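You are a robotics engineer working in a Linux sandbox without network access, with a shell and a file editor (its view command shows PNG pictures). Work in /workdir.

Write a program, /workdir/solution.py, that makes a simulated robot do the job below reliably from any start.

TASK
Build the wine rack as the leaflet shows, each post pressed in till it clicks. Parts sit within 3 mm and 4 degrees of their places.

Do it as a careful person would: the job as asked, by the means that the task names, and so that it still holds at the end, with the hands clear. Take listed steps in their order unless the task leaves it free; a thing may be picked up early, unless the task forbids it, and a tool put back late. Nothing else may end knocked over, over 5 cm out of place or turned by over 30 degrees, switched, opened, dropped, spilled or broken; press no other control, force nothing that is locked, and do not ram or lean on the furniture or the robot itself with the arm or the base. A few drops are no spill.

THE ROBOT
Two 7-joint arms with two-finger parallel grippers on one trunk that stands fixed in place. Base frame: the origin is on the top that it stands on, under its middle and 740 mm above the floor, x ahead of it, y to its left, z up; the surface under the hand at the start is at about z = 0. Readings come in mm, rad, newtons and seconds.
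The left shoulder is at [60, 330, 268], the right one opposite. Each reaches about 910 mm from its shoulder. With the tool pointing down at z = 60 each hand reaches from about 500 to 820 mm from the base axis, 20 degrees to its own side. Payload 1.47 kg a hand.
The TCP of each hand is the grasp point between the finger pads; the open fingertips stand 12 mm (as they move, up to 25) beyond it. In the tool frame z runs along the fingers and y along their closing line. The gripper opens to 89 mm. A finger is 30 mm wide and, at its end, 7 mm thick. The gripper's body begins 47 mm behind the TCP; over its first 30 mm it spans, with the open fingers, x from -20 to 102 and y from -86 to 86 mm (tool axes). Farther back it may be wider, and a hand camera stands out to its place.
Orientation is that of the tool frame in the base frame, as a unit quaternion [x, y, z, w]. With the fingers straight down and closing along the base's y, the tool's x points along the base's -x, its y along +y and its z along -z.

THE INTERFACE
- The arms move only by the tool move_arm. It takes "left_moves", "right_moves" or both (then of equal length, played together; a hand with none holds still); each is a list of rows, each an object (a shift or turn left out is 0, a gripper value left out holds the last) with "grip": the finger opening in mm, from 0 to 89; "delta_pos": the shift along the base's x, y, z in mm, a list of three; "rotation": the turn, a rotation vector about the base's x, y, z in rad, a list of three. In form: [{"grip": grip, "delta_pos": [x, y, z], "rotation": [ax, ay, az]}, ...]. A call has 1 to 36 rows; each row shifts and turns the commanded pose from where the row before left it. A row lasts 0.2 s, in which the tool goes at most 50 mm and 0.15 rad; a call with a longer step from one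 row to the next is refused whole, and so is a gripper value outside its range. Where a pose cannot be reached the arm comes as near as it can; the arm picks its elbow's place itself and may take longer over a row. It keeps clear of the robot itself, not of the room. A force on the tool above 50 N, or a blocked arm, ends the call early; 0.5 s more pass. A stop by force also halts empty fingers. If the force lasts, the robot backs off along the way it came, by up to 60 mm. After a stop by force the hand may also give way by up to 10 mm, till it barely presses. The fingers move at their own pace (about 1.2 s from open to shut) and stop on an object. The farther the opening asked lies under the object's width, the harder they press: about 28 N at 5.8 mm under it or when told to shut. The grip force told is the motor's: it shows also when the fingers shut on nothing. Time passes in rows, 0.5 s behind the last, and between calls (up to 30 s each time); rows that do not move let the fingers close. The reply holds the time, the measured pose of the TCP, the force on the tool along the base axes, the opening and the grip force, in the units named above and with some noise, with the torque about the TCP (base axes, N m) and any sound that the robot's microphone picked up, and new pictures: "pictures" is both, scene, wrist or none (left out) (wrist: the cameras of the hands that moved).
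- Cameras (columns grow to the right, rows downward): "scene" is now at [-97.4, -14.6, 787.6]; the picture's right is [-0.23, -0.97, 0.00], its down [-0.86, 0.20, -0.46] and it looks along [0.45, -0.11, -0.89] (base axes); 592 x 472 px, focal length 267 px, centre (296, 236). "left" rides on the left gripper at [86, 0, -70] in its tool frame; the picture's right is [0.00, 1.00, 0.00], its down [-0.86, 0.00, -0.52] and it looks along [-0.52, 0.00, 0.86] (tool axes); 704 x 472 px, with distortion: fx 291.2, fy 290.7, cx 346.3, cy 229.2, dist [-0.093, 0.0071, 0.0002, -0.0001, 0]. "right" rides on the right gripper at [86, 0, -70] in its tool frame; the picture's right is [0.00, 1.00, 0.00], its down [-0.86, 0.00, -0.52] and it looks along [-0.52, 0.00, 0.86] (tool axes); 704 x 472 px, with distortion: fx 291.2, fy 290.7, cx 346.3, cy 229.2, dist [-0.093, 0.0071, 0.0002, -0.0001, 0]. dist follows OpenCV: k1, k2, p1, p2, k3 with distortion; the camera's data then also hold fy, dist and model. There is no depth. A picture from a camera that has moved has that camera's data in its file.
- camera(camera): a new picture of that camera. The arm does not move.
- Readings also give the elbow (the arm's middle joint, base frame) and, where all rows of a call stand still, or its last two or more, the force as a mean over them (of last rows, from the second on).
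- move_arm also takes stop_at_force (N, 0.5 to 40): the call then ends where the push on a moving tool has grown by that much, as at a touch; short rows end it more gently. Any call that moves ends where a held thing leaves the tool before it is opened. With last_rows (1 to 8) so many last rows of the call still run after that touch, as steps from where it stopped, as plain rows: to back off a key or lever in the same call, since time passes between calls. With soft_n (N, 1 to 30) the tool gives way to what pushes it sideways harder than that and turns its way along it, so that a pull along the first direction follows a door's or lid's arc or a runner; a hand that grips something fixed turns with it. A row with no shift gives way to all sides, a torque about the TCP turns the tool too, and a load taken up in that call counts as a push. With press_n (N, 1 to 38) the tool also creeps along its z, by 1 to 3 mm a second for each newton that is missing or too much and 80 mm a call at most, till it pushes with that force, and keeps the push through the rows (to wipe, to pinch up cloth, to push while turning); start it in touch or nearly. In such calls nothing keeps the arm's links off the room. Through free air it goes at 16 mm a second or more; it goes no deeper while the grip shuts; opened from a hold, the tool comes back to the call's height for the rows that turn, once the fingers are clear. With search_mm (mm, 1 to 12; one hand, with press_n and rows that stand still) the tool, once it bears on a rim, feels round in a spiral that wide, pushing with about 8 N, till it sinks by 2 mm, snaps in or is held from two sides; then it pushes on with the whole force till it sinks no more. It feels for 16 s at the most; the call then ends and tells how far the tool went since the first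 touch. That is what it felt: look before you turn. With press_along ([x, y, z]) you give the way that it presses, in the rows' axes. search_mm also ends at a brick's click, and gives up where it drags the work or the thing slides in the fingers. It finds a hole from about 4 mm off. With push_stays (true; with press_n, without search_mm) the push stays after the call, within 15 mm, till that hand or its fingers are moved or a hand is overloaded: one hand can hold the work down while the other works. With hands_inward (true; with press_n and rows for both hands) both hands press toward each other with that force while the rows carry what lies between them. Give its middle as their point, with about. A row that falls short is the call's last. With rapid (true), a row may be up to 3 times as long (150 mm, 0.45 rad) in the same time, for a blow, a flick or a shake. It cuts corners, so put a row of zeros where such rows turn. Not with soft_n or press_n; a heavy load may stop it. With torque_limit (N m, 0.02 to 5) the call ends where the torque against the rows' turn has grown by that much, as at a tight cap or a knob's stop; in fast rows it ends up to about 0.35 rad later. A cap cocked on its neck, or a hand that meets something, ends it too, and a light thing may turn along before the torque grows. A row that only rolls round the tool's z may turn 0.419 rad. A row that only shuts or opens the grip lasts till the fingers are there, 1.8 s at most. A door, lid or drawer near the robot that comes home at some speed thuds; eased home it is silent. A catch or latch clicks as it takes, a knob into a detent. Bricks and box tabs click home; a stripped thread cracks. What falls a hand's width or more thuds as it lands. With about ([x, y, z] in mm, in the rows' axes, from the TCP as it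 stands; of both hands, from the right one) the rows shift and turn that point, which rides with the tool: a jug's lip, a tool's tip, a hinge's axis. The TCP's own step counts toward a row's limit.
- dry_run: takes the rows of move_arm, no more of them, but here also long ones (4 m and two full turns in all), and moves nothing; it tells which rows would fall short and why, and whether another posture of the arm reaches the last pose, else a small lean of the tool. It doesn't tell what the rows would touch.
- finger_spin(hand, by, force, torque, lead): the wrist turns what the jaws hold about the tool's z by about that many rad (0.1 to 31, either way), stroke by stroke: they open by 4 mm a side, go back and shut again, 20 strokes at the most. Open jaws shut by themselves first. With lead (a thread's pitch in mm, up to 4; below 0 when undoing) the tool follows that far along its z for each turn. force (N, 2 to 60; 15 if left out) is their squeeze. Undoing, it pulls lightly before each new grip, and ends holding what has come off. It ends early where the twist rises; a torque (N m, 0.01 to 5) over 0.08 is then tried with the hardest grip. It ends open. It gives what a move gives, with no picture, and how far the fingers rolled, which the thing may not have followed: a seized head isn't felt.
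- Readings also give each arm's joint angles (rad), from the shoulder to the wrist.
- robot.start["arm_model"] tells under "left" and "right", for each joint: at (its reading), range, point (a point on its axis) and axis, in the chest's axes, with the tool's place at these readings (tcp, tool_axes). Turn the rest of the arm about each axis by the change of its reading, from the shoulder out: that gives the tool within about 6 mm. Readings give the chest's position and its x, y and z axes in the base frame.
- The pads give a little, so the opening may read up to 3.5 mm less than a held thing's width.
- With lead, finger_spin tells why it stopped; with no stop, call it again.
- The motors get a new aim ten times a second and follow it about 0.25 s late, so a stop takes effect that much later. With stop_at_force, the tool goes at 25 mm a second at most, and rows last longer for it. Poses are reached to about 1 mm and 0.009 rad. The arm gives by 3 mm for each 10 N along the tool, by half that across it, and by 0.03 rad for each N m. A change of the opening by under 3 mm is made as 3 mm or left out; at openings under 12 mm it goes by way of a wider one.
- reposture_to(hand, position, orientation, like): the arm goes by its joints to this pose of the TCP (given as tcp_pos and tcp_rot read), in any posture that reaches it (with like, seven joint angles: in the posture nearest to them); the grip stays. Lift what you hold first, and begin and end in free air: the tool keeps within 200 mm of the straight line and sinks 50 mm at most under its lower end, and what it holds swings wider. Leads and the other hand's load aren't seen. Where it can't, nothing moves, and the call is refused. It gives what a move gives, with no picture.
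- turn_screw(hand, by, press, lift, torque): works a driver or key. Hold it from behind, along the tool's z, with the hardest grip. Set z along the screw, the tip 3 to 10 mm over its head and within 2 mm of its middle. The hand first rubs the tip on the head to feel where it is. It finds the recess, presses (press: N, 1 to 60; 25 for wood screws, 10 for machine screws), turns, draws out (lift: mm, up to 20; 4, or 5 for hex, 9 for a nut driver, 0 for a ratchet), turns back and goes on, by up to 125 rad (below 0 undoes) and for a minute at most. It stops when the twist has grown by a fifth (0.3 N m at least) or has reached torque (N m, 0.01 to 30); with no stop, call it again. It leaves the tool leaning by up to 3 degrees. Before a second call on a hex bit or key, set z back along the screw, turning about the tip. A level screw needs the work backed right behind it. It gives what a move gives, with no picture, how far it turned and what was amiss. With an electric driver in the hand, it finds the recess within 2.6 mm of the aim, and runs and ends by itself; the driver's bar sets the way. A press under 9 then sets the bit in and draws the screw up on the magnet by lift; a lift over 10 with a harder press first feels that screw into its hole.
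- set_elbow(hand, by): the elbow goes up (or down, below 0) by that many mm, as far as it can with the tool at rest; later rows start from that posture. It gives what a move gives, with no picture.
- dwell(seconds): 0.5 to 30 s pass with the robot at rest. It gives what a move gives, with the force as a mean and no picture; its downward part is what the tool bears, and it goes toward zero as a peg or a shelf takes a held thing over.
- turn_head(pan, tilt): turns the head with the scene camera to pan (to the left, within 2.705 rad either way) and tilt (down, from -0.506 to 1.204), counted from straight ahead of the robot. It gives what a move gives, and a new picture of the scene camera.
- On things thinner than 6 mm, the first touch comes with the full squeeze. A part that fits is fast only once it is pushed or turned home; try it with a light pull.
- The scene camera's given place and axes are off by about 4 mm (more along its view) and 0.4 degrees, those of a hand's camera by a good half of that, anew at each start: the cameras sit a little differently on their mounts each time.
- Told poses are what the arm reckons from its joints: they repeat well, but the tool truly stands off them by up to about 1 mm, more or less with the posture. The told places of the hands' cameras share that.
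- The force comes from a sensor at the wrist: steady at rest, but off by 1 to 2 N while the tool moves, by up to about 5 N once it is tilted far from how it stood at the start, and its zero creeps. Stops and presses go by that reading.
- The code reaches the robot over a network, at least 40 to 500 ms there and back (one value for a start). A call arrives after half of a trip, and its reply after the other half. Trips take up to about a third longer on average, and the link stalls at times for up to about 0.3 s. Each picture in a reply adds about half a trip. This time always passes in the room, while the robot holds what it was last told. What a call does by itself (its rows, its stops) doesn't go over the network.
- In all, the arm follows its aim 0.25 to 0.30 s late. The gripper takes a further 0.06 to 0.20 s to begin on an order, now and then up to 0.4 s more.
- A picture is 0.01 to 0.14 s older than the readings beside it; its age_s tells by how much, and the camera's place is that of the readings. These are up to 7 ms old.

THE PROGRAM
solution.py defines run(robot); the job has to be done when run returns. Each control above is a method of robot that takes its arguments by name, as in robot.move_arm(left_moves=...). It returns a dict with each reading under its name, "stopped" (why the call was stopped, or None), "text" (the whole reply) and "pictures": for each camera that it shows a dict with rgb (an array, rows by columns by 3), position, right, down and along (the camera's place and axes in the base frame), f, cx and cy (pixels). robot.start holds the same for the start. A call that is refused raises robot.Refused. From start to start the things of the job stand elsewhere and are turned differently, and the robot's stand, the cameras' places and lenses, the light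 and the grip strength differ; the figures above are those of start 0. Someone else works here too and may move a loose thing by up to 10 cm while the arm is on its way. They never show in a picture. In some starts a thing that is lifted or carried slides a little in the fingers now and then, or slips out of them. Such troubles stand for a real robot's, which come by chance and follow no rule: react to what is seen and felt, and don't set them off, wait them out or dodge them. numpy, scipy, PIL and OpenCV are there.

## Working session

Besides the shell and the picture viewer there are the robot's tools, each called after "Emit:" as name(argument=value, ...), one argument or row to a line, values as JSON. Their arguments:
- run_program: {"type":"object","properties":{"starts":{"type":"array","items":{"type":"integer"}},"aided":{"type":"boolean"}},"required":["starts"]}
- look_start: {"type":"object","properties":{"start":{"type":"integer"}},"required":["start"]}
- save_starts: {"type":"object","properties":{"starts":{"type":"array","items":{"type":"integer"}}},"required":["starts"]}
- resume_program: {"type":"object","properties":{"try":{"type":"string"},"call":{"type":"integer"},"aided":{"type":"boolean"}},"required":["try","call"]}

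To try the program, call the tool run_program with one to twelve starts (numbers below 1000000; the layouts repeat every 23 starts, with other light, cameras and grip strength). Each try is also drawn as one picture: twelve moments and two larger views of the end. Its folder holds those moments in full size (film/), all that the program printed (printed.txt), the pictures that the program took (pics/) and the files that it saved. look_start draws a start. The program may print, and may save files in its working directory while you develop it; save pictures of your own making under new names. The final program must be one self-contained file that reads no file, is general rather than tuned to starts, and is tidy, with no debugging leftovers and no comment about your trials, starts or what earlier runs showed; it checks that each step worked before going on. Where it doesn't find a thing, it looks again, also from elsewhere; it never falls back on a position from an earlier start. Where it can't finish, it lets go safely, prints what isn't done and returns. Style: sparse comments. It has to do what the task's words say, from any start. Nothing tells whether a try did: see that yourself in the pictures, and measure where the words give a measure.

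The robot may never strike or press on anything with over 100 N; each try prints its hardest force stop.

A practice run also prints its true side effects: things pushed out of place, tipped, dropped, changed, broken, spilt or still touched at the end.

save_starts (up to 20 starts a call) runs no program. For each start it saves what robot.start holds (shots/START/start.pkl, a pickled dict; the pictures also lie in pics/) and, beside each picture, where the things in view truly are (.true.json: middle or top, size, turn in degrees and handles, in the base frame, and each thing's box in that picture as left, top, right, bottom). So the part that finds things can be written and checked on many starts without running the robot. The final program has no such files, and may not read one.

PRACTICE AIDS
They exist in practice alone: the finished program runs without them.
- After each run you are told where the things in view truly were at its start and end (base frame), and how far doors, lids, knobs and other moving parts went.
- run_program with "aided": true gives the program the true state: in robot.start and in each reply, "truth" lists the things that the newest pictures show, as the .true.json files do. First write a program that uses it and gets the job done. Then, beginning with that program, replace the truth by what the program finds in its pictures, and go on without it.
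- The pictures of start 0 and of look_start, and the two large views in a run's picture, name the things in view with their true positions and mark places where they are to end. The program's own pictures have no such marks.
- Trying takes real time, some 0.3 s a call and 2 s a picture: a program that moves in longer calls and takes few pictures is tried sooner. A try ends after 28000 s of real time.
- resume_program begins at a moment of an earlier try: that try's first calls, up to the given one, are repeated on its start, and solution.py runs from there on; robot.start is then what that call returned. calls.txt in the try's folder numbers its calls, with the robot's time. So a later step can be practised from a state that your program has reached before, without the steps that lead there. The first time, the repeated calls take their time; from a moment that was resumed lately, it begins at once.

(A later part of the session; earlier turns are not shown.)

View /workdir/tmp/m.png

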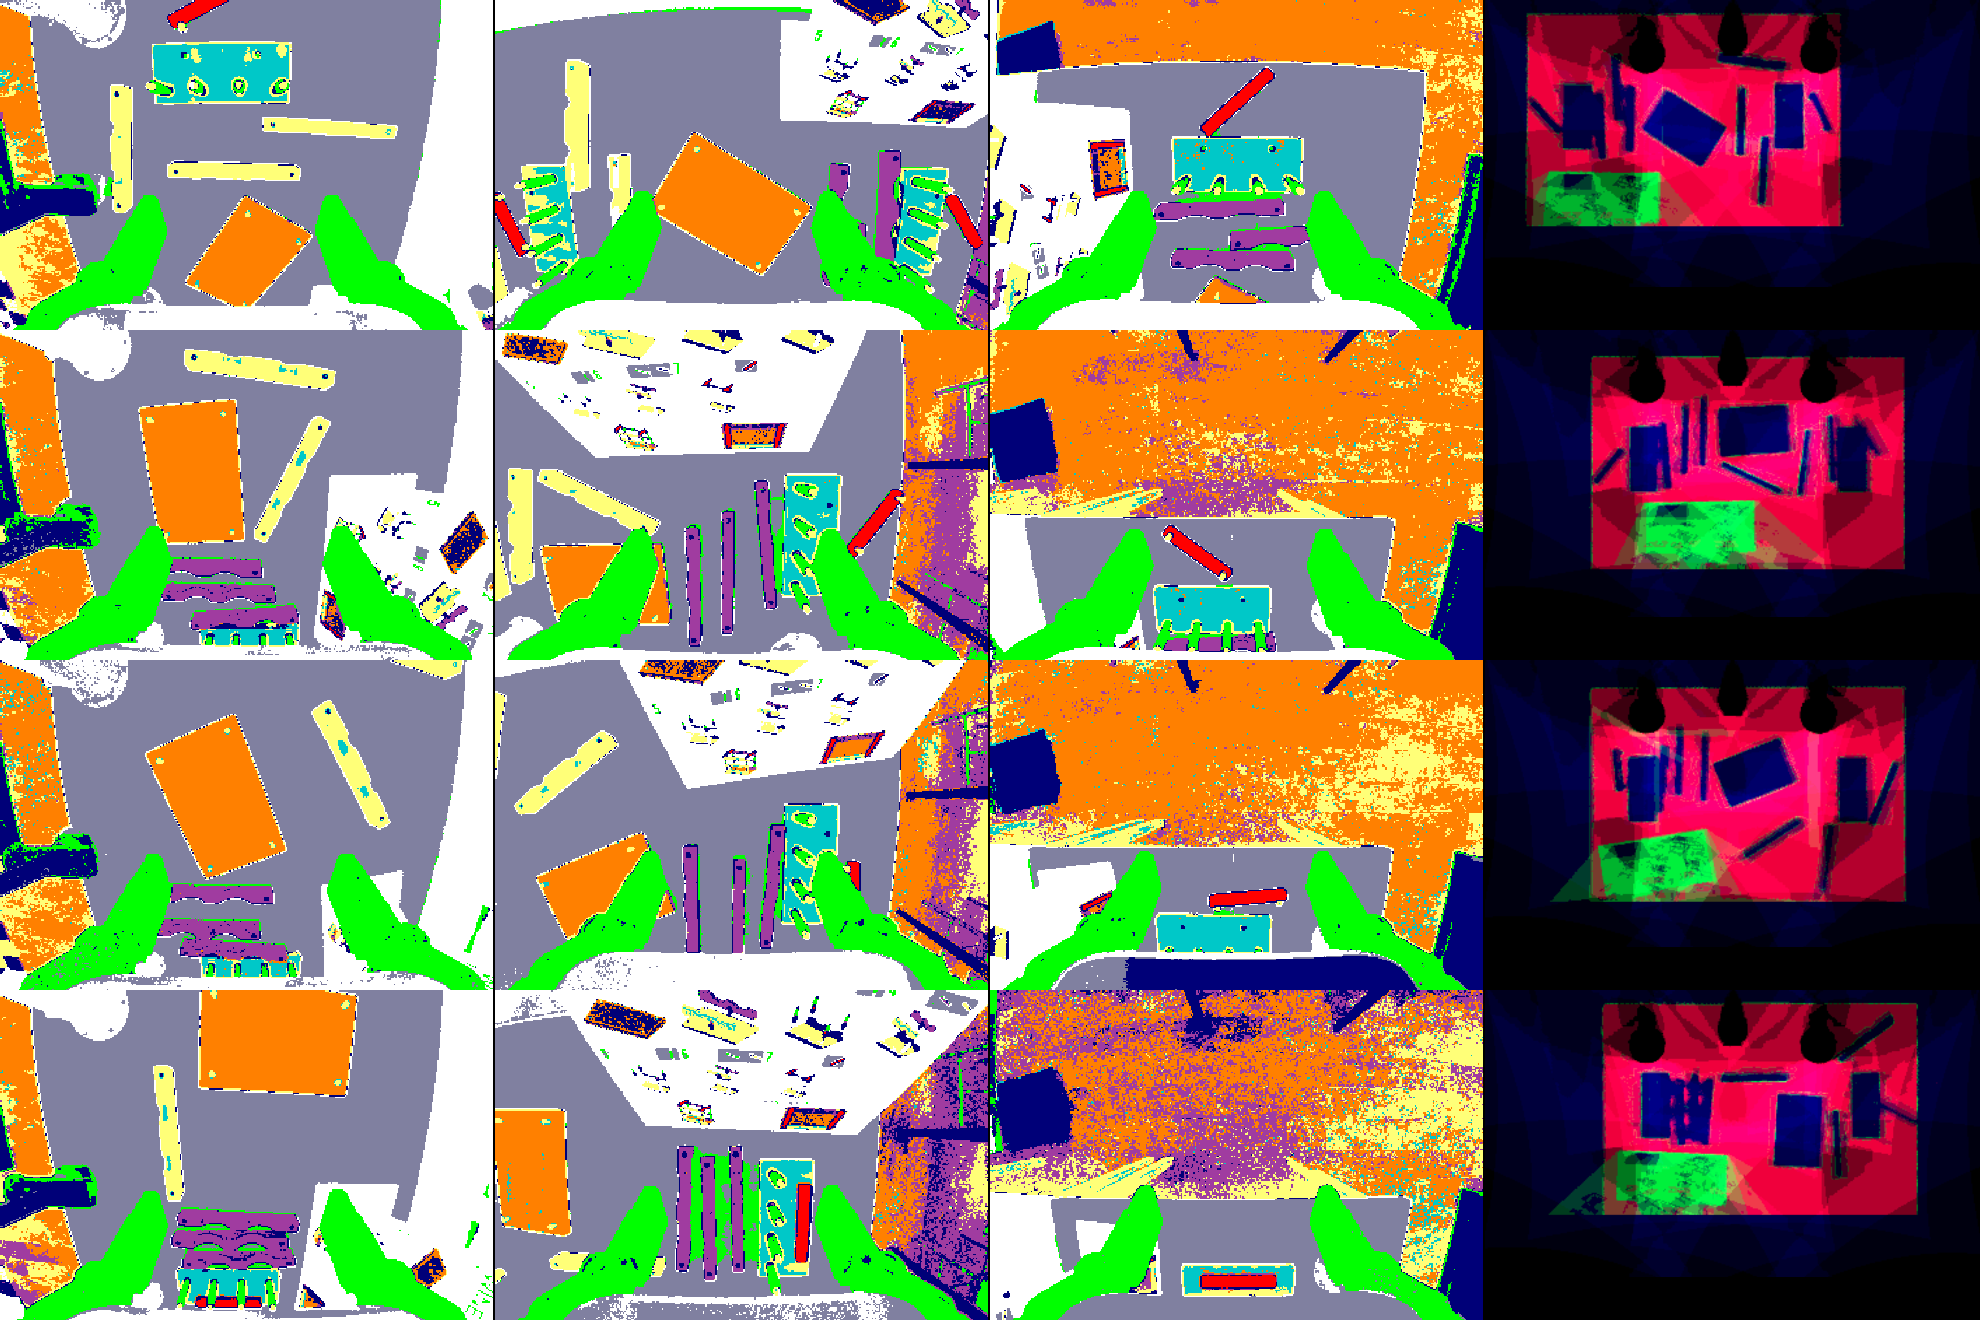

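```bash
cd /workdir && wc -l src/*.py && cat src/a_geom.py src/b_shapes.py
```

```text
   75 src/a_geom.py
  213 src/b_shapes.py
  147 src/c_search.py
  309 src/c_vision.py
  113 src/d_kin.py
  187 src/e_arm.py
  124 src/f_rig.py
   21 src/z_dev.py
 1189 total
"""Builds the wine rack: base, then rails and posts tier by tier, then the two top bars."""
import functools
import itertools
import math

import cv2
import numpy as np
from scipy import ndimage
from scipy.spatial.transform import Rotation

HANDS = ("left", "right")
EX, EY, EZ = np.eye(3)


# ---------------------------------------------------------------- rigid frames

def unit(v):
    v = np.asarray(v, float)
    return v / np.maximum(np.linalg.norm(v, axis=-1, keepdims=True), 1e-12)


def frame(pos=(0, 0, 0), rot=None):
    T = np.eye(4)
    T[:3, 3] = pos
    if rot is not None:
        T[:3, :3] = rot
    return T


def rotvec(v):
    return Rotation.from_rotvec(v).as_matrix()


def turn(axis, angle):
    return frame(rot=rotvec(np.asarray(axis, float) * angle))


def inverse(T):
    out = np.zeros_like(T)
    out[..., :3, :3] = np.swapaxes(T[..., :3, :3], -1, -2)
    out[..., :3, 3] = -np.einsum("...ij,...j->...i", out[..., :3, :3], T[..., :3, 3])
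    out[..., 3, 3] = 1
    return out


def apply(T, points):
    return np.asarray(points, float) @ T[:3, :3].T + T[:3, 3]


def shifted(T, by):
    return frame(T[:3, 3] + by, T[:3, :3])


def step_between(A, B):
    """Shift and rotation vector (base axes) that lead from A to B."""
    return B[:3, 3] - A[:3, 3], Rotation.from_matrix(B[:3, :3] @ A[:3, :3].T).as_rotvec()


def gap_between(A, B):
    shift, spin = step_between(A, B)
    return np.linalg.norm(shift), np.linalg.norm(spin)


def blend(A, B, t):
    shift, spin = step_between(A, B)
    return frame(A[:3, 3] + t * shift, rotvec(t * spin) @ A[:3, :3])


def tool_down(pos, yaw, lean=0.0):
    """Fingers down, the camera looking toward `yaw`; `lean` tips the view down."""
    return frame(pos, rotvec(EZ * yaw) @ rotvec(EY * lean) @ np.diag([-1.0, 1.0, -1.0]))


def heading(T):
    return math.atan2(T[1, 0], T[0, 0])
from a_geom import *  # DEV


# ---------------------------------------------------------------- shapes (mm)

PEG_X, PEG_Y, PEG_LENGTH = 110.0, 65.0, 14.0
THIN_PEG, THICK_PEG, HOLE_R = 4.3, 5.7, 5.85
BOARD, RAIL_HEIGHT, POST_BODY, WIDTH = 22.0, 36.0, 66.0, 22.0
TIER = RAIL_HEIGHT + POST_BODY
HOLDER_SOCKETS = (-97.5, -32.5, 32.5, 97.5)
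SIGNS = (-1, 1)


def box(centre, half, rot=np.eye(3), round_=False):
    """A solid as rows: centre, three axes, half sizes, and a flag for a cylinder along z."""
    return np.vstack([centre, np.asarray(rot).T, half, [round_, 0, 0]]).astype(float)


def span(x, y, z):
    low, high = np.sort([x, y, z]).T
    return box((low + high) / 2, (high - low) / 2)


def placed(T, solids):
    """Solids (n, 6, 3) carried by one frame or by a stack of frames."""
    out = np.broadcast_to(solids, T.shape[:-2] + solids.shape).copy()
    out[..., :4, :] = solids[:, :4] @ np.swapaxes(T[..., None, :3, :3], -1, -2)
    out[..., 0, :] += T[..., None, :3, 3]
    return out


def grown(solids, by):
    out = solids.copy()
    out[..., 4, :] += by
    return out


def lowest(solids):
    return solids[..., 0, 2] - (np.abs(solids[..., 1:4, 2]) * solids[..., 4, :]).sum(-1)


def highest(solids):
    return 2 * solids[..., 0, 2] - lowest(solids)


class Shape:
    """Sharp edges, round sides, points on the faces and solids of a part, about its own middle."""

    def __init__(self, colour):
        self.colour = colour
        self.edges, self.sides, self.skin, self.solids = [], [], [], []

    def edge(self, points, tangents, face_a, face_b, weight):
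        rows = np.broadcast_arrays(points, tangents, face_a, face_b, np.full(3, float(weight)))
        self.edges.append(np.stack(rows, 1))

    def line(self, a, b, face_a, face_b, weight=1.0, step=5.0):
        a, b = np.array(a, float), np.array(b, float)
        count = max(1, round((np.linalg.norm(b - a) - 3) / step))
        t = (np.arange(count)[:, None] + 0.5) / count
        self.edge(a + t * (b - a), unit(b - a), face_a, face_b, weight)

    def ring(self, centre, radius, up, outward, weight=1.0, count=16):
        angle = np.arange(count) * 2 * np.pi / count
        radial = np.stack([np.cos(angle), np.sin(angle), 0 * angle], 1)
        self.edge(centre + radius * radial, np.cross(EZ, radial), up * EZ, outward * radial, weight)

    def rod(self, x, y, z, radius, weight=1.0, step=3.0):
        self.solids.append(box([x, y, np.mean(z)], [radius, radius, abs(z[1] - z[0]) / 2], round_=True))
        self.sides += [[x, y, h, radius, weight] for h in np.arange(min(z) + 2, max(z) - 1.9, step)]

    def peg(self, x, y, foot, up, radius):
        self.rod(x, y, (foot, foot + up * (PEG_LENGTH - 0.5)), radius, 1.5, 2.0)
        self.ring([x, y, foot + up * (PEG_LENGTH - 1.2)], radius - 0.1, up, 1)

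    def slab(self, x, y, z, weight=1.0, step=5.0, skip=()):
        limits = np.array([x, y, z], float)
        for along in range(3):
            i, j = [k for k in range(3) if k != along]
            for si, sj in itertools.product((0, 1), repeat=2):
                if (along, sj) in skip:
                    continue
                ends = np.zeros((2, 3))
                ends[:, along], ends[:, i], ends[:, j] = limits[along], limits[i, si], limits[j, sj]
                self.line(*ends, SIGNS[si] * np.eye(3)[i], SIGNS[sj] * np.eye(3)[j], weight, step)
        self.solids.append(span(x, y, z))

    def paint(self, xs, ys, zs, normal):
        self.skin += [[point, normal] for point in itertools.product(xs, ys, zs)]

    def finish(self):
        self.edges = np.concatenate(self.edges)
        self.sides = np.array(self.sides, float).reshape(-1, 5)
        self.skin, self.solids = np.array(self.skin, float), np.array(self.solids)
        low = (self.solids[:, 0] - self.solids[:, 4]).min(0)
        high = (self.solids[:, 0] + self.solids[:, 4]).max(0)
        self.half = (high - low) / 2
        return self


def base_shape():
    shape = Shape("base")
    shape.slab((-134.6, 134.6), (-87.6, 87.6), (-17.6, 3.2), 0.5, 7.0)
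    for sx, sy in itertools.product(SIGNS, SIGNS):
        shape.peg(sx * PEG_X, sy * PEG_Y, 4, 1, THIN_PEG)
    shape.paint(np.linspace(-125, 125, 9), np.linspace(-78, 78, 6), [4], EZ)
    return shape.finish()


def rail_shape(colour, notch, depth, middle=47.0):
    shape, top, side = Shape(colour), RAIL_HEIGHT / 2, WIDTH / 2
    shape.slab((-125, 125), (-side, side), (-top, top), skip=[(0, 1)])
    shape.solids = [span((-125, 125), (-side, side), (-top, top - depth))]
    inner, outer = middle - notch, middle + notch
    for x in ((-125, -outer), (-inner, inner), (outer, 125)):
        shape.solids.append(span(x, (-side, side), (top - depth - 2, top)))
        for s in SIGNS:
            shape.line([x[0], s * side, top], [x[1], s * side, top], s * EY, EZ)
    radius = (notch ** 2 + depth ** 2) / (2 * depth)
    opening = math.asin(notch / radius)
    angle = np.linspace(-0.85, 0.85, round(notch / 2))[:, None] * opening
    inward = -np.sin(angle) * EX + np.cos(angle) * EZ
    for s, t in itertools.product(SIGNS, SIGNS):
        x = s * middle + t * notch
        wall = -t * math.sin(opening) * EX + math.cos(opening) * EZ
        shape.line([x, -side, top], [x, side, top], wall, EZ, step=2.5)
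        centre = np.array([s * middle, t * side, top - depth + radius])
        shape.edge(centre - radius * inward, np.cross(inward, EY), t * EY, inward, 1.0)
        shape.ring([s * PEG_X, 0, t * top], HOLE_R, t, -1, 1.5, 20)
    xs = np.linspace(-120, 120, 25)
    shape.paint([-120, -95, -85, -8, 0, 8, 85, 95, 120], [-5, 5], [top], EZ)
    shape.paint(xs[np.abs(np.abs(xs) - PEG_X) > 8], [0], [-top], -EZ)
    for s in SIGNS:
        shape.paint(xs, [s * side], [-4], s * EY)
    return shape.finish()


def post_shape():
    shape = Shape("black")
    shape.rod(0, 0, (-POST_BODY / 2, POST_BODY / 2), WIDTH / 2 - 0.2)
    for s in SIGNS:
        shape.ring([0, 0, s * (POST_BODY / 2 - 0.4)], WIDTH / 2 - 0.3, s, 1, 1.0, 24)
        shape.peg(0, 0, s * POST_BODY / 2, s, THIN_PEG if s > 0 else THICK_PEG)
    for angle in np.arange(8) * np.pi / 4:
        out = np.array([math.cos(angle), math.sin(angle), 0])
        shape.paint([out[0] * 10], [out[1] * 10], np.linspace(-26, 26, 7), out)
    return shape.finish()


def bar_shape():
    shape, side = Shape("red"), WIDTH / 2
    shape.slab((-79.6, 79.6), (-side + 0.4, side - 0.4), (-1.4, 15.4), step=4.0)
    xs = np.linspace(-50, 50, 11)
    for s in SIGNS:
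        shape.peg(s * PEG_Y, 0, -2, -1, THICK_PEG)
        shape.paint(xs, [s * side], [7], s * EY)
        shape.paint(xs, [-5, 5], [7 + 9 * s], s * EZ)
    return shape.finish()


def holder_shape():
    """The block that the posts come in; its x axis runs under their row."""
    shape = Shape("ochre")
    shape.slab((-122.5, 122.5), (-24, 80), (-9, 9), 0.6, 7.0)
    for s in SIGNS:
        shape.ring([s * PEG_Y, 60, 9], 6.5, 1, -1)
    shape.paint(np.linspace(-115, 115, 11), [22, 40, 70], [9], EZ)
    return shape.finish()


SHAPES = {"base": base_shape(), "neck rail": rail_shape("pine", 15.1, 10.8),
          "bottle rail": rail_shape("walnut", 32.0, 16.0), "post": post_shape(),
          "top bar": bar_shape(), "holder": holder_shape()}


def fingertip(opening):
    """How far the fingertips stand beyond the TCP."""
    return math.sqrt(55.0 ** 2 - (opening / 2 - 9) ** 2) - 30


def gripper_solids(opening):
    """Fingers first (six solids), then the body, the camera and the wrist."""
    tip, inside = fingertip(opening), opening / 2
    knuckle = np.array([np.interp(opening, [22, 40, 60, 89], v) for v in ([55, 64, 73, 81], [-44, -50, -58, -69])])
    root = np.array([inside + 10, tip - 46])
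    along = unit(knuckle - root)
    solids = []
    for s in SIGNS:
        solids.append(span((-15.5, 15.5), (s * inside, s * (inside + 7.5)), (tip - 10, tip)))
        solids.append(span((-15.5, 15.5), (s * inside, s * (inside + 13)), (tip - 42, tip - 10)))
        solids.append(span((-17, 17), (s * inside, s * (inside + 16)), (-60, tip - 42)))
    for s in SIGNS:
        middle = (root + knuckle) / 2
        rot = np.array([[1, 0, 0], [0, s * along[0], -along[1]], [0, along[1], s * along[0]]])
        solids.append(box([0, s * middle[0], middle[1]], [10, np.linalg.norm(knuckle - root) / 2 + 5, 8], rot))
        solids.append(span((-8, 8), (s * 45, s * (knuckle[0] + 7)), (-92, knuckle[1])))
    solids += [span((-24, 31), (-52, 52), (-80, -47)), span((-36, 38), (-52, 52), (-160, -80)),
               span((38, 80), (-6, 6), (-125, -88)), span((72, 114), (-16, 16), (-100, -54)),
               span((-42, 42), (-42, 42), (-215, -160))]
    return np.array(solids)


class Part:
    def __init__(self, kind, pose):
        self.kind, self.shape, self.pose = kind, SHAPES[kind], pose

    @property
    def solids(self):
        return placed(self.pose, self.shape.solids)

    @property
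    def position(self):
        return self.pose[:3, 3]
```

```bash
cd /workdir && cat src/c_vision.py src/c_search.py
```

```text
from b_shapes import *  # DEV


# ---------------------------------------------------------------- pictures

COLOURS = {"table": [(-0.65, 0, 0), (0.15, 0, 0)],
           "cream": [(-0.2, 0.07, 0.09), (0.45, 0.05, 0.05)],
           "base": [(-0.65, 0.37, 0.45), (-0.05, 0.32, 0.44)],
           "pine": [(-0.7, 0.23, 0.36), (0, 0.2, 0.36), (0.4, 0.07, 0.21)],
           "ochre": [(-0.6, 0.27, 0.48), (0.1, 0.24, 0.45)],
           "walnut": [(-1.7, 0.31, 0.22), (-0.6, 0.43, 0.37)],
           "black": [(-1.6, 0.14, 0.15), (-1.9, 0.03, 0.02), (-1.0, 0.05, 0.04)],
           "red": [(-1.3, 0.8, -0.06), (-0.5, 1.0, -0.13)]}
UNSEEN, OTHER = -2, -1
LABEL = {name: number for number, name in enumerate(COLOURS)}


def tones(rgb, white):
    """Log brightness, red over green and green over blue, relative to the table's colour."""
    return np.log(rgb / white + 0.04) @ np.array([[1 / 3, 1, 0], [1 / 3, -1, 1], [1 / 3, 0, -1]])


def colour_labels(rgb, white):
    tone = tones(rgb.reshape(-1, 3), white)
    misses = []
    for name, corners in COLOURS.items():
        spread = np.array([0.3, 0.12, 0.07] if name == "red" else [0.2, 0.035, 0.05])
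        samples = np.concatenate([np.linspace(a, b, 4) for a, b in zip(corners, corners[1:])]) / spread
        scaled = tone / spread
        misses.append(((samples ** 2).sum(1) - 2 * scaled @ samples.T).min(1) + (scaled ** 2).sum(1))
    return np.where(np.min(misses, 0) < 9, np.argmin(misses, 0), OTHER).astype(np.int8).reshape(rgb.shape[:-1])


def lattice(xs, ys, zs):
    return np.stack(np.meshgrid(xs, ys, zs, indexing="ij"), -1).reshape(-1, 3).astype(float)


TABLE_SPOTS = lattice(np.arange(0, 700, 16), np.arange(-480, 480, 16), [0])


def first_hits(eye, points, solids):
    """At what share of the way from the eye to each point a solid is met; 1 if none is."""
    if not len(solids) or not len(points):
        return np.ones(len(points))
    middle = points.mean(0)
    ray, radius = middle - eye, np.linalg.norm(points - middle, axis=1).max()
    t = np.clip((solids[:, 0] - eye) @ ray / (ray @ ray), 0, 1)
    off = np.linalg.norm(solids[:, 0] - eye - t[:, None] * ray, axis=1)
    solids = solids[off < radius + np.linalg.norm(solids[:, 4], axis=1)]
    axes, half = solids[:, 1:4], solids[:, None, 4]
    origin = np.einsum("kij,kj->ki", axes, eye - solids[:, 0])[:, None]
    way = (points - eye) @ np.swapaxes(axes, 1, 2)
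    way[np.abs(way) < 1e-9] = 1e-9
    a, b = (-half - origin) / way, (half - origin) / way
    enter, leave = np.minimum(a, b).max(-1), np.maximum(a, b).min(-1)
    rod = solids[:, 5, 0] > 0
    o, w = origin[rod, :, :2], way[rod, :, :2]
    ww, ow = (w * w).sum(-1), (o * w).sum(-1)
    root = np.sqrt(np.maximum(ow ** 2 - ww * ((o * o).sum(-1) - half[rod, :, 0] ** 2), 0))
    enter[rod], leave[rod] = np.maximum(enter[rod], (-ow - root) / ww), np.minimum(leave[rod], (-ow + root) / ww)
    return np.where((enter < leave) & (leave > 0), enter, 1).min(0, initial=1)


class Lens:
    """What is learnt about one hand camera: where it sits on the tool and how far off that is told."""

    def __init__(self):
        self.mount, self.count, self.error, self.white = np.eye(4), 0, np.eye(4), None

    def note(self, mount):
        self.count += 1
        self.mount = blend(self.mount, mount, 1 / self.count)


class View:
    def __init__(self, picture, lens, tool, opening):
        axes = np.array([picture["right"], picture["down"], picture["along"]]).T
        self.told = frame(picture["position"], Rotation.from_matrix(axes).as_matrix())
        self.lens = lens
        lens.note(inverse(tool) @ self.told)
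        self.tool = self.told @ inverse(lens.mount)
        self.focal = np.array([picture["f"], picture.get("fy", picture["f"])])
        self.centre = np.array([picture["cx"], picture["cy"]])
        self.dist = np.array(picture.get("dist", np.zeros(5)), float)
        self.image = cv2.GaussianBlur(np.asarray(picture["rgb"], np.float32), (0, 0), 0.7)
        self.size = np.array(self.image.shape[1::-1])
        self.fingers = placed(self.tool, gripper_solids(opening)[:11])
        self.blockers = np.zeros((0, 6, 3))

    @property
    def pose(self):
        return self.told @ self.lens.error

    def pixels(self, local):
        depth = np.maximum(local[..., 2], 1.0)
        x, y = np.clip(local[..., 0] / depth, -2, 2), np.clip(local[..., 1] / depth, -2, 2)
        k1, k2, p1, p2, k3 = self.dist
        r2 = x * x + y * y
        scale = 1 + r2 * (k1 + r2 * (k2 + r2 * k3))
        return np.stack([x * scale + 2 * p1 * x * y + p2 * (r2 + 2 * x * x),
                         y * scale + p1 * (r2 + 2 * y * y) + 2 * p2 * x * y], -1) * self.focal + self.centre

    def project(self, points):
        return self.pixels(apply(inverse(self.pose), points))

    def inside(self, pixels, margin=4):
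        return ((pixels > margin) & (pixels < self.size - 1 - margin)).all(-1)

    def sees(self, points, solids=()):
        seen = self.inside(self.project(points))
        blockers = np.concatenate([grown(self.fingers, 1.0), self.blockers, *solids])
        seen[seen] = first_hits(self.pose[:3, 3], points[seen], blockers) >= 1
        return seen

    def sample(self, pixels):
        grid = pixels.astype(np.float32)
        return cv2.remap(self.image, grid[..., 0], grid[..., 1], cv2.INTER_LINEAR, borderMode=cv2.BORDER_REPLICATE)

    def colours_at(self, points):
        return self.sample(self.project(points)[None])[0] if len(points) else np.zeros((0, 3))

    def table_colours(self):
        return self.colours_at(TABLE_SPOTS[self.sees(TABLE_SPOTS)])

    def white(self):
        """The table's colour at this picture's exposure."""
        tone = tones(self.table_colours(), self.lens.white)
        level = tone[(np.abs(tone[:, 1:]) < 0.025).all(1) & (tone[:, 0] > -0.7), 0]
        return self.lens.white * (np.exp(np.percentile(level, 60)) - 0.04 if len(level) > 15 else 1)

    def labels(self):
        return colour_labels(self.image[::2, ::2], self.white)

    def labels_at(self, points, solids, table):
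        """The colour shown at each point, leaving out what the solids hide and what lies beside the table."""
        eye, cell = self.pose[:3, 3], 4
        grid = lattice(*(np.arange(cell / 2, size, cell) for size in self.size), [0])[:, None, :2]
        flat = cv2.undistortPoints((grid - self.centre) / self.focal, np.eye(3), self.dist)[:, 0]
        rays = unit(np.c_[flat, np.ones(len(flat))]) @ self.pose[:3, :3].T
        solids = np.concatenate([self.fingers, self.blockers, solids])
        depth = np.concatenate([2000 * first_hits(eye, eye + 2000 * some, solids) for some in np.array_split(rays, 24)])
        ground = eye + rays * eye[2] / np.maximum(-rays[:, 2:], 1e-6)
        beside = ((ground[:, :2] < table[0]) | (ground[:, :2] > table[1])).any(1)
        shape = (-1, len(np.arange(cell / 2, self.size[1], cell)))
        depth = cv2.erode(depth.reshape(shape), np.ones((3, 3)))
        local = apply(inverse(self.pose), points)
        pixels = self.pixels(local)
        seen = np.flatnonzero(self.inside(pixels))
        u, v = pixels[seen].T
        coarse = (u / cell).astype(int), (v / cell).astype(int)
        shown = self.labels[(v / 2 + 0.5).astype(int), (u / 2 + 0.5).astype(int)]
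        masked = (np.linalg.norm(local[seen], axis=1) > depth[coarse]) | beside.reshape(shape)[coarse] & (shown != LABEL["red"])
        labels = np.full(len(points), UNSEEN, np.int8)
        labels[seen] = np.where(masked, UNSEEN, shown)
        return labels


# ---------------------------------------------------------------- fitting shapes to edges

def outline(view, shape, pose, others):
    """Points (part frame) of the edges that this view should show, with tangents and weights."""
    eye = apply(inverse(pose), view.pose[:3, 3])
    points, tangents, face_a, face_b, weights = np.moveaxis(shape.edges, 1, 0)
    sight = unit(eye - points)
    facing = np.stack([(face_a * sight).sum(1), (face_b * sight).sum(1)])
    keep = (facing.max(0) > 0.1) & (np.abs(facing.min(0) - 0.06) > 0.06)
    points, tangents, weights = [points[keep]], [tangents[keep]], [weights[keep, 0]]
    toward = (eye - shape.sides[:, :3]) * [1, 1, 0]
    ratio = shape.sides[:, 3:4] / np.maximum(np.linalg.norm(toward, axis=1, keepdims=True), 1e-6)
    keep = ratio[:, 0] < 0.5
    sides, toward, ratio = shape.sides[keep], unit(toward[keep]), ratio[keep]
    for s in SIGNS:
        points.append(sides[:, :3] + sides[:, 3:4] * (ratio * toward + s * np.sqrt(1 - ratio ** 2) * np.cross(EZ, toward)))
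        tangents.append(np.tile(EZ, (len(sides), 1)))
        weights.append(sides[:, 4])
    points, tangents, weights = np.concatenate(points), np.concatenate(tangents), np.concatenate(weights)
    own = placed(pose, grown(shape.solids, -0.9))
    seen = view.sees(apply(pose, points), [own, others])
    return points[seen], tangents[seen], weights[seen]


class Matches:
    """The picture's edges nearest to a shape's outline, searched across the outline."""

    def __init__(self, view, shape, pose, others, reach_mm, least_px=2.0):
        self.view = view
        self.points, tangents, self.weights = outline(view, shape, pose, others)
        self.expected = self.weights.copy()
        self.pixels = self.normals = np.zeros((0, 2))
        if not len(self.points):
            return
        to_camera = inverse(view.pose) @ pose
        local = apply(to_camera, self.points)
        pixels = view.pixels(local)
        along = unit(view.pixels(apply(to_camera, self.points + 0.2 * tangents)) - pixels)
        self.normals = along[:, ::-1] * [1, -1]
        reach = np.clip(reach_mm * view.focal[0] / np.linalg.norm(local, axis=1), least_px, 30)[:, None]
        steps = np.arange(-np.ceil(reach.max()) - 2, np.ceil(reach.max()) + 2.1, 0.5)
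        across = pixels[:, None] + steps[:, None] * self.normals[:, None]
        profile = sum(view.sample(across + k * along[:, None]) for k in (-1.2, 0, 1.2)) / 3
        change, steps = profile[:, 4:] - profile[:, :-4], steps[2:-2]
        level = cv2.blur(profile.mean(-1), (9, 1))[:, 2:-2] + 30
        slope = np.sqrt((change ** 2).mean(-1) + 3 * change.var(-1))
        strength = slope / level
        peak = np.zeros(slope.shape, bool)
        peak[:, 1:-1] = (slope[:, 1:-1] >= slope[:, 2:]) & (slope[:, 1:-1] > slope[:, :-2])
        score = peak * (np.abs(steps) <= reach) * np.minimum(strength, 0.25) * np.exp(-0.7 * (steps / reach) ** 2)
        rows, best = np.arange(len(score)), np.clip(score.argmax(1), 1, len(steps) - 2)
        a, b, c = slope[rows, best - 1], slope[rows, best], slope[rows, best + 1]
        offset = steps[best] + 0.25 * np.clip((a - c) / np.minimum(a - 2 * b + c, -1e-6), -1, 1)
        self.pixels = pixels + offset[:, None] * self.normals
        self.weights = self.weights * (score[rows, best] > 0) * np.clip((strength[rows, best] - 0.025) / 0.06, 0, 1)

    def linearise(self, pose):
        """Misfits (px) and their slopes for a twist of the part (base axes, about its middle) and of the lens."""
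        camera = self.view.pose
        world = apply(pose, self.points)
        local = apply(inverse(camera), world)
        pixels = self.view.pixels(local)
        misfit = ((pixels - self.pixels) * self.normals).sum(1)
        slope = np.stack([((self.view.pixels(local + 0.1 * e) - pixels) * self.normals).sum(1) * 10 for e in np.eye(3)], 1)
        in_base = slope @ camera[:3, :3].T
        return misfit, np.hstack([in_base, np.cross(world - pose[:3, 3], in_base)]), -np.hstack([slope, np.cross(local, slope)])

    def trust(self, misfit, scale):
        return self.weights / (1 + (misfit / scale) ** 2) ** 2


def twisted(pose, twist):
    return frame(pose[:3, 3] + twist[:3], rotvec(twist[3:]) @ pose[:3, :3])


def stiffness(shift, spin, axes=np.eye(3)):
    """Prior on a twist: standard deviations (mm, rad) along the given axes."""
    sigma = np.concatenate([np.broadcast_to(shift, 3), np.broadcast_to(spin, 3)])
    basis = np.kron(np.eye(2), axes)
    return basis @ np.diag(sigma ** -2.0) @ basis.T


ON_TABLE = stiffness([20, 20, 0.02], [2e-4, 2e-4, 0.3])
NO_SOLIDS = np.zeros((0, 6, 3))


class Fit:
    """A shape's pose refined against some views; `support` is the share of its outline that they show."""

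    def __init__(self, shape, pose, views, others=NO_SOLIDS, prior=ON_TABLE, reach=(6.0, 3.0, 1.0)):
        self.pose, self.prior = pose, prior
        for reach_mm in reach:
            matches = [Matches(view, shape, self.pose, others, reach_mm) for view in views]
            matches = [m for m in matches if len(m.points)]
            for scale in (0.8 + reach_mm, 0.8 + reach_mm / 2, 0.7 + reach_mm / 4):
                self.information = prior.copy()
                pull = prior @ np.concatenate(step_between(pose, self.pose))
                for match in matches:
                    misfit, slope, _ = match.linearise(self.pose)
                    weighted = slope.T * match.trust(misfit, scale)
                    self.information += weighted @ slope
                    pull += weighted @ misfit
                self.pose = twisted(self.pose, -np.linalg.solve(self.information, pull))
        self.seen = sum(match.expected.sum() for match in matches)
        found = sum(match.trust(match.linearise(self.pose)[0], 1.8).sum() for match in matches)
        self.support = found / max(self.seen, 1.0)


def calibrate(parts, views, solids_besides, priors):
    """Refines the parts' poses and the hand cameras' errors together."""
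    lenses = list({id(view.lens): view.lens for view in views}.values())
    starts = [part.pose for part in parts]
    lens_prior = stiffness(3.0, 0.006)
    size = 6 * (len(parts) + len(lenses))
    for reach_mm in (7.0, 5.0, 3.0, 2.0, 1.0):
        matches = [(i, Matches(view, part.shape, part.pose, solids_besides(part), reach_mm))
                   for i, part in enumerate(parts) for view in views]
        for scale in (0.8 + reach_mm, 0.8 + reach_mm / 2, 0.6 + reach_mm / 4):
            information, pull = np.zeros((size, size)), np.zeros(size)
            offsets = [step_between(start, part.pose) for start, part in zip(starts, parts)]
            offsets += [step_between(np.eye(4), lens.error) for lens in lenses]
            for i, (prior, offset) in enumerate(zip(priors + [lens_prior] * len(lenses), offsets)):
                information[6 * i:6 * i + 6, 6 * i:6 * i + 6] = prior
                pull[6 * i:6 * i + 6] = prior @ np.concatenate(offset)
            for i, match in matches:
                if len(match.points):
                    misfit, of_part, of_lens = match.linearise(parts[i].pose)
                    j = len(parts) + lenses.index(match.view.lens)
                    index = np.r_[6 * i:6 * i + 6, 6 * j:6 * j + 6]
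                    slope = np.hstack([of_part, of_lens])
                    weighted = slope.T * match.trust(misfit, scale)
                    information[np.ix_(index, index)] += weighted @ slope
                    pull[index] += weighted @ misfit
            step = -np.linalg.solve(information, pull).reshape(-1, 6)
            for part, twist in zip(parts, step):
                part.pose = twisted(part.pose, twist)
            for lens, twist in zip(lenses, step[len(parts):]):
                lens.error = lens.error @ twisted(np.eye(4), twist)


def tint(shape, pose, views, others):
    """The share of the shape's visible faces that show its colour."""
    points, normals = apply(pose, shape.skin[:, 0] - 2 * shape.skin[:, 1]), shape.skin[:, 1] @ pose[:3, :3].T
    own, labels = placed(pose, grown(shape.solids, -1)), [np.zeros(0, np.int8)]
    for view in views:
        seen = (unit(view.pose[:3, 3] - points) * normals).sum(1) > 0.4
        seen[seen] = view.sees(points[seen] + 3 * normals[seen], [own, others])
        labels.append(colour_labels(view.colours_at(points[seen]), view.white))
    labels = np.concatenate(labels)
    return ((labels == LABEL[shape.colour]).sum() + 0.5) / (len(labels) + 1)
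from c_vision import *  # DEV


# ---------------------------------------------------------------- searching by colour

ANYWHERE = np.array([[-3000.0, -3000.0], [3000.0, 3000.0]])
RAILS = ("neck rail", "bottle rail")


class Cloud:
    """The colours that some views show at the cells of a block of space."""

    CELL = 5.0

    def __init__(self, views, low, high, solids=NO_SOLIDS, table=ANYWHERE):
        axes = [np.arange(a, b + 1, self.CELL) for a, b in zip(low, high)]
        self.low, self.shape, self.points = np.array(low, float), [len(axis) for axis in axes], lattice(*axes)
        self.labels = np.array([view.labels_at(self.points, solids, table) for view in views])
        self.seen = (self.labels != UNSEEN).sum(0)

    def votes(self, colour):
        return (self.labels == LABEL[colour]).sum(0)

    def evidence(self, colour):
        share = (self.votes(colour) - self.votes("table")) / np.maximum(self.seen, 2)
        return ndimage.gaussian_filter(np.maximum(share, 0).reshape(self.shape), 0.7, mode="nearest")

    def erase(self, pose, half):
        self.labels[:, (np.abs(apply(inverse(pose), self.points)) < half).all(1)] = OTHER

    def best_place(self, colour, core, halo, attitudes, heights, random):
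        """The pose that has most of the colour at its core points and least at its halo points."""
        field = np.pad(self.evidence(colour), 1)
        offsets = np.concatenate([core, halo])
        weights = np.r_[np.full(len(core), 1 / len(core)), np.full(len(halo), -0.5 / max(len(halo), 1))]

        def scores(centres, rots, order):
            cells = (centres[:, None] + offsets @ np.swapaxes(rots, -1, -2) - self.low) / self.CELL + 1
            return ndimage.map_coordinates(field, np.moveaxis(cells, -1, 0), order=order, prefilter=False) @ weights

        z = self.points[:, 2]
        seeds = self.points[(field[1:-1, 1:-1, 1:-1].ravel() > 0.25) & (z >= heights[0]) & (z <= heights[1])]
        if not len(seeds):
            return None, 0.0
        seeds = random.permutation(seeds)[:int(6e6 / len(attitudes) / len(offsets))]
        table = np.array([scores(seeds, rot, 0) for rot in attitudes])
        attitude, seed = np.unravel_index(table.argmax(), table.shape)
        pose, level = frame(seeds[seed], attitudes[attitude]), np.allclose(attitudes[:, 2, 2], 1)
        for size in (1, 1, 0.6, 0.4, 0.25):
            twists = size * random.normal(size=(300, 6)) * ([7, 7, 0, 0, 0, 0.05] if level else [6, 6, 4, 0.07, 0.07, 0.07])
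            found = scores(pose[:3, 3] + twists[:, :3], rotvec(twists[:, 3:]) @ pose[:3, :3], 1)
            pose = twisted(pose, twists[np.argsort(-found)[:12]].mean(0))
        return pose, found.max()


def attitudes(yaws, tilts=(0,)):
    """Rotations of the x axis to so many headings at each of these tilts (degrees)."""
    return Rotation.from_euler("ZY", [(yaw * 360 / yaws, tilt) for tilt in tilts for yaw in range(yaws)
                                      if tilt or yaw < yaws / 2], degrees=True).as_matrix()


def footprint(length, width):
    """Points inside a flat rectangle and points round it."""
    xs, ys = np.linspace(-1, 1, 11) * (length / 2 - 5), np.linspace(-1, 1, 1 + int(width / 30)) * max(width / 2 - 11, 0)
    sides = lattice(xs[1::2], np.array(SIGNS) * (width / 2 + 9), [0])
    return lattice(xs, ys, [0]), np.concatenate([sides, lattice(np.array(SIGNS) * (length / 2 + 8), ys, [0])])


def resting_poses(kind, axis):
    """How a part whose length runs along the x axis of `axis` may rest on the table or in a holder."""
    flat = frame(axis[:3, 3] * [1, 1, 0], rotvec(EZ * heading(axis)))
    if kind == "base":
        return [flat @ frame(18 * EZ)]
    if kind == "holder":
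        return [flat @ turn(EZ, a) @ frame([0, -28, 9]) for a in (0, np.pi)]
    if kind == "post" and abs(axis[2, 0]) > 0.7:
        return [frame(flat[:3, 3] + 51 * EZ)]
    if kind == "post":
        return [flat @ frame(11 * EZ) @ turn(EY, s * np.pi / 2) for s in SIGNS]
    height, off = (16, 7) if kind == "top bar" else (18, 0)
    return ([flat @ frame(height * EZ) @ turn(EX, a) for a in (0, np.pi)]
            + [flat @ frame(11 * EZ) @ turn(EX, s * np.pi / 2) @ frame(-off * EZ) for s in SIGNS])


def leaning_poses(kind, axis):
    if kind == "post":
        return [axis @ turn(EY, s * np.pi / 2) for s in SIGNS]
    return [axis @ turn(EX, k * np.pi / 4) @ frame(-7 * EZ * (kind == "top bar")) for k in range(8)]


LOOSE = stiffness(12, 0.25)
NEARLY_FLAT = stiffness([20, 20, 3], [0.04, 0.04, 0.3])


def best_views(views, pose, solids, count=5):
    spots = apply(pose, np.vstack([np.eye(3), -np.eye(3)]) * [50, 12, 20])
    worth = [view.sees(spots, [solids]).mean() / np.linalg.norm(view.pose[:3, 3] - pose[:3, 3]) for view in views]
    return [views[i] for i in np.argsort(worth)[::-1][:count] if worth[i] > 0]


def find_part(kind, cloud, views, solids, random, leaning=False):
    """Takes the likeliest part of this kind out of the cloud: its pose and how well the views bear it out."""
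    shape = SHAPES[kind]
    length, width = (POST_BODY, WIDTH) if kind == "post" else 2 * shape.half[:2]
    core, halo = footprint(length, width)
    if kind == "post":
        turns, heights = attitudes(24, (0, 20, 40, 65, 90) if leaning else (90,)), (5, 300)
    elif leaning and width < 30:
        turns, heights = attitudes(60, (0, 6, 13, 22, 35)), (5, 300)
    else:
        turns, heights = attitudes(72), (15, 15)
    axis, score = cloud.best_place(shape.colour, core, halo, turns, heights, random)
    if score < 0.15:
        return None, 0.0
    cloud.erase(axis, [length / 2 + 8, width / 2 + 5, 20 if leaning else 60])
    views = best_views(views, axis, solids)
    trials = [(pose, NEARLY_FLAT if kind == "top bar" else ON_TABLE) for pose in resting_poses(kind, axis)]
    if leaning and width < 30:
        trials += [(pose, LOOSE) for pose in leaning_poses(kind, axis)]
    fits = [Fit(shape, pose, views, solids, prior, (9.0, 5.0, 3.0, 1.5)) for pose, prior in trials]
    best = max(fits, key=lambda fit: fit.support - 0.03 * (fit.prior is LOOSE))
    report("   found", kind, show(axis), score, show(best.pose), [round(f.support, 2) for f in fits], len(views), tint(shape, best.pose, views, solids))  # DEV
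    return best, min(best.support, 1.3 * tint(shape, best.pose, views, solids))


def find_table(ground):
    """The table's corners (low, high) from a cloud of the plane z = 0."""
    grey = (ground.votes("table") > ground.seen / 3).reshape(ground.shape[:2])
    patches, _ = ndimage.label(ndimage.binary_opening(grey, iterations=2))
    sizes = np.bincount(patches.ravel())
    grey = (patches > 0) & (sizes[patches] > 0.05 * sizes[1:].max())
    spans = [np.flatnonzero(grey.sum(1 - axis) > 25)[[0, -1]] for axis in (0, 1)]
    return ground.low[:2] + ground.CELL * np.array(spans).T


def find_leaflet(ground, table, random):
    """The leaflet's stand as a solid that leans back from its foot, or none."""
    ground.labels[:, ground.points[:, 0] > table[1, 0] - 10] = OTHER
    across = np.linspace(-205, 205, 15)
    core = np.concatenate([lattice([0, 8], across, [0]), lattice([40, 80], [-205, 205], [0])])
    halo = np.concatenate([lattice([-14], across, [0]), lattice([0, 40, 80], [-225, 225], [0])])
    turns = Rotation.from_rotvec(np.outer(np.linspace(-0.8, 0.8, 33), EZ)).as_matrix()
    foot, score = ground.best_place("cream", core, halo, turns, (0, 0), random)
    report("   leaflet", show(foot), score)  # DEV
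    if score < 0.15:
        return NO_SOLIDS
    return placed(foot @ turn(EY, 0.3), span((-12, 330), (-222, 222), (0, 330))[None])
```

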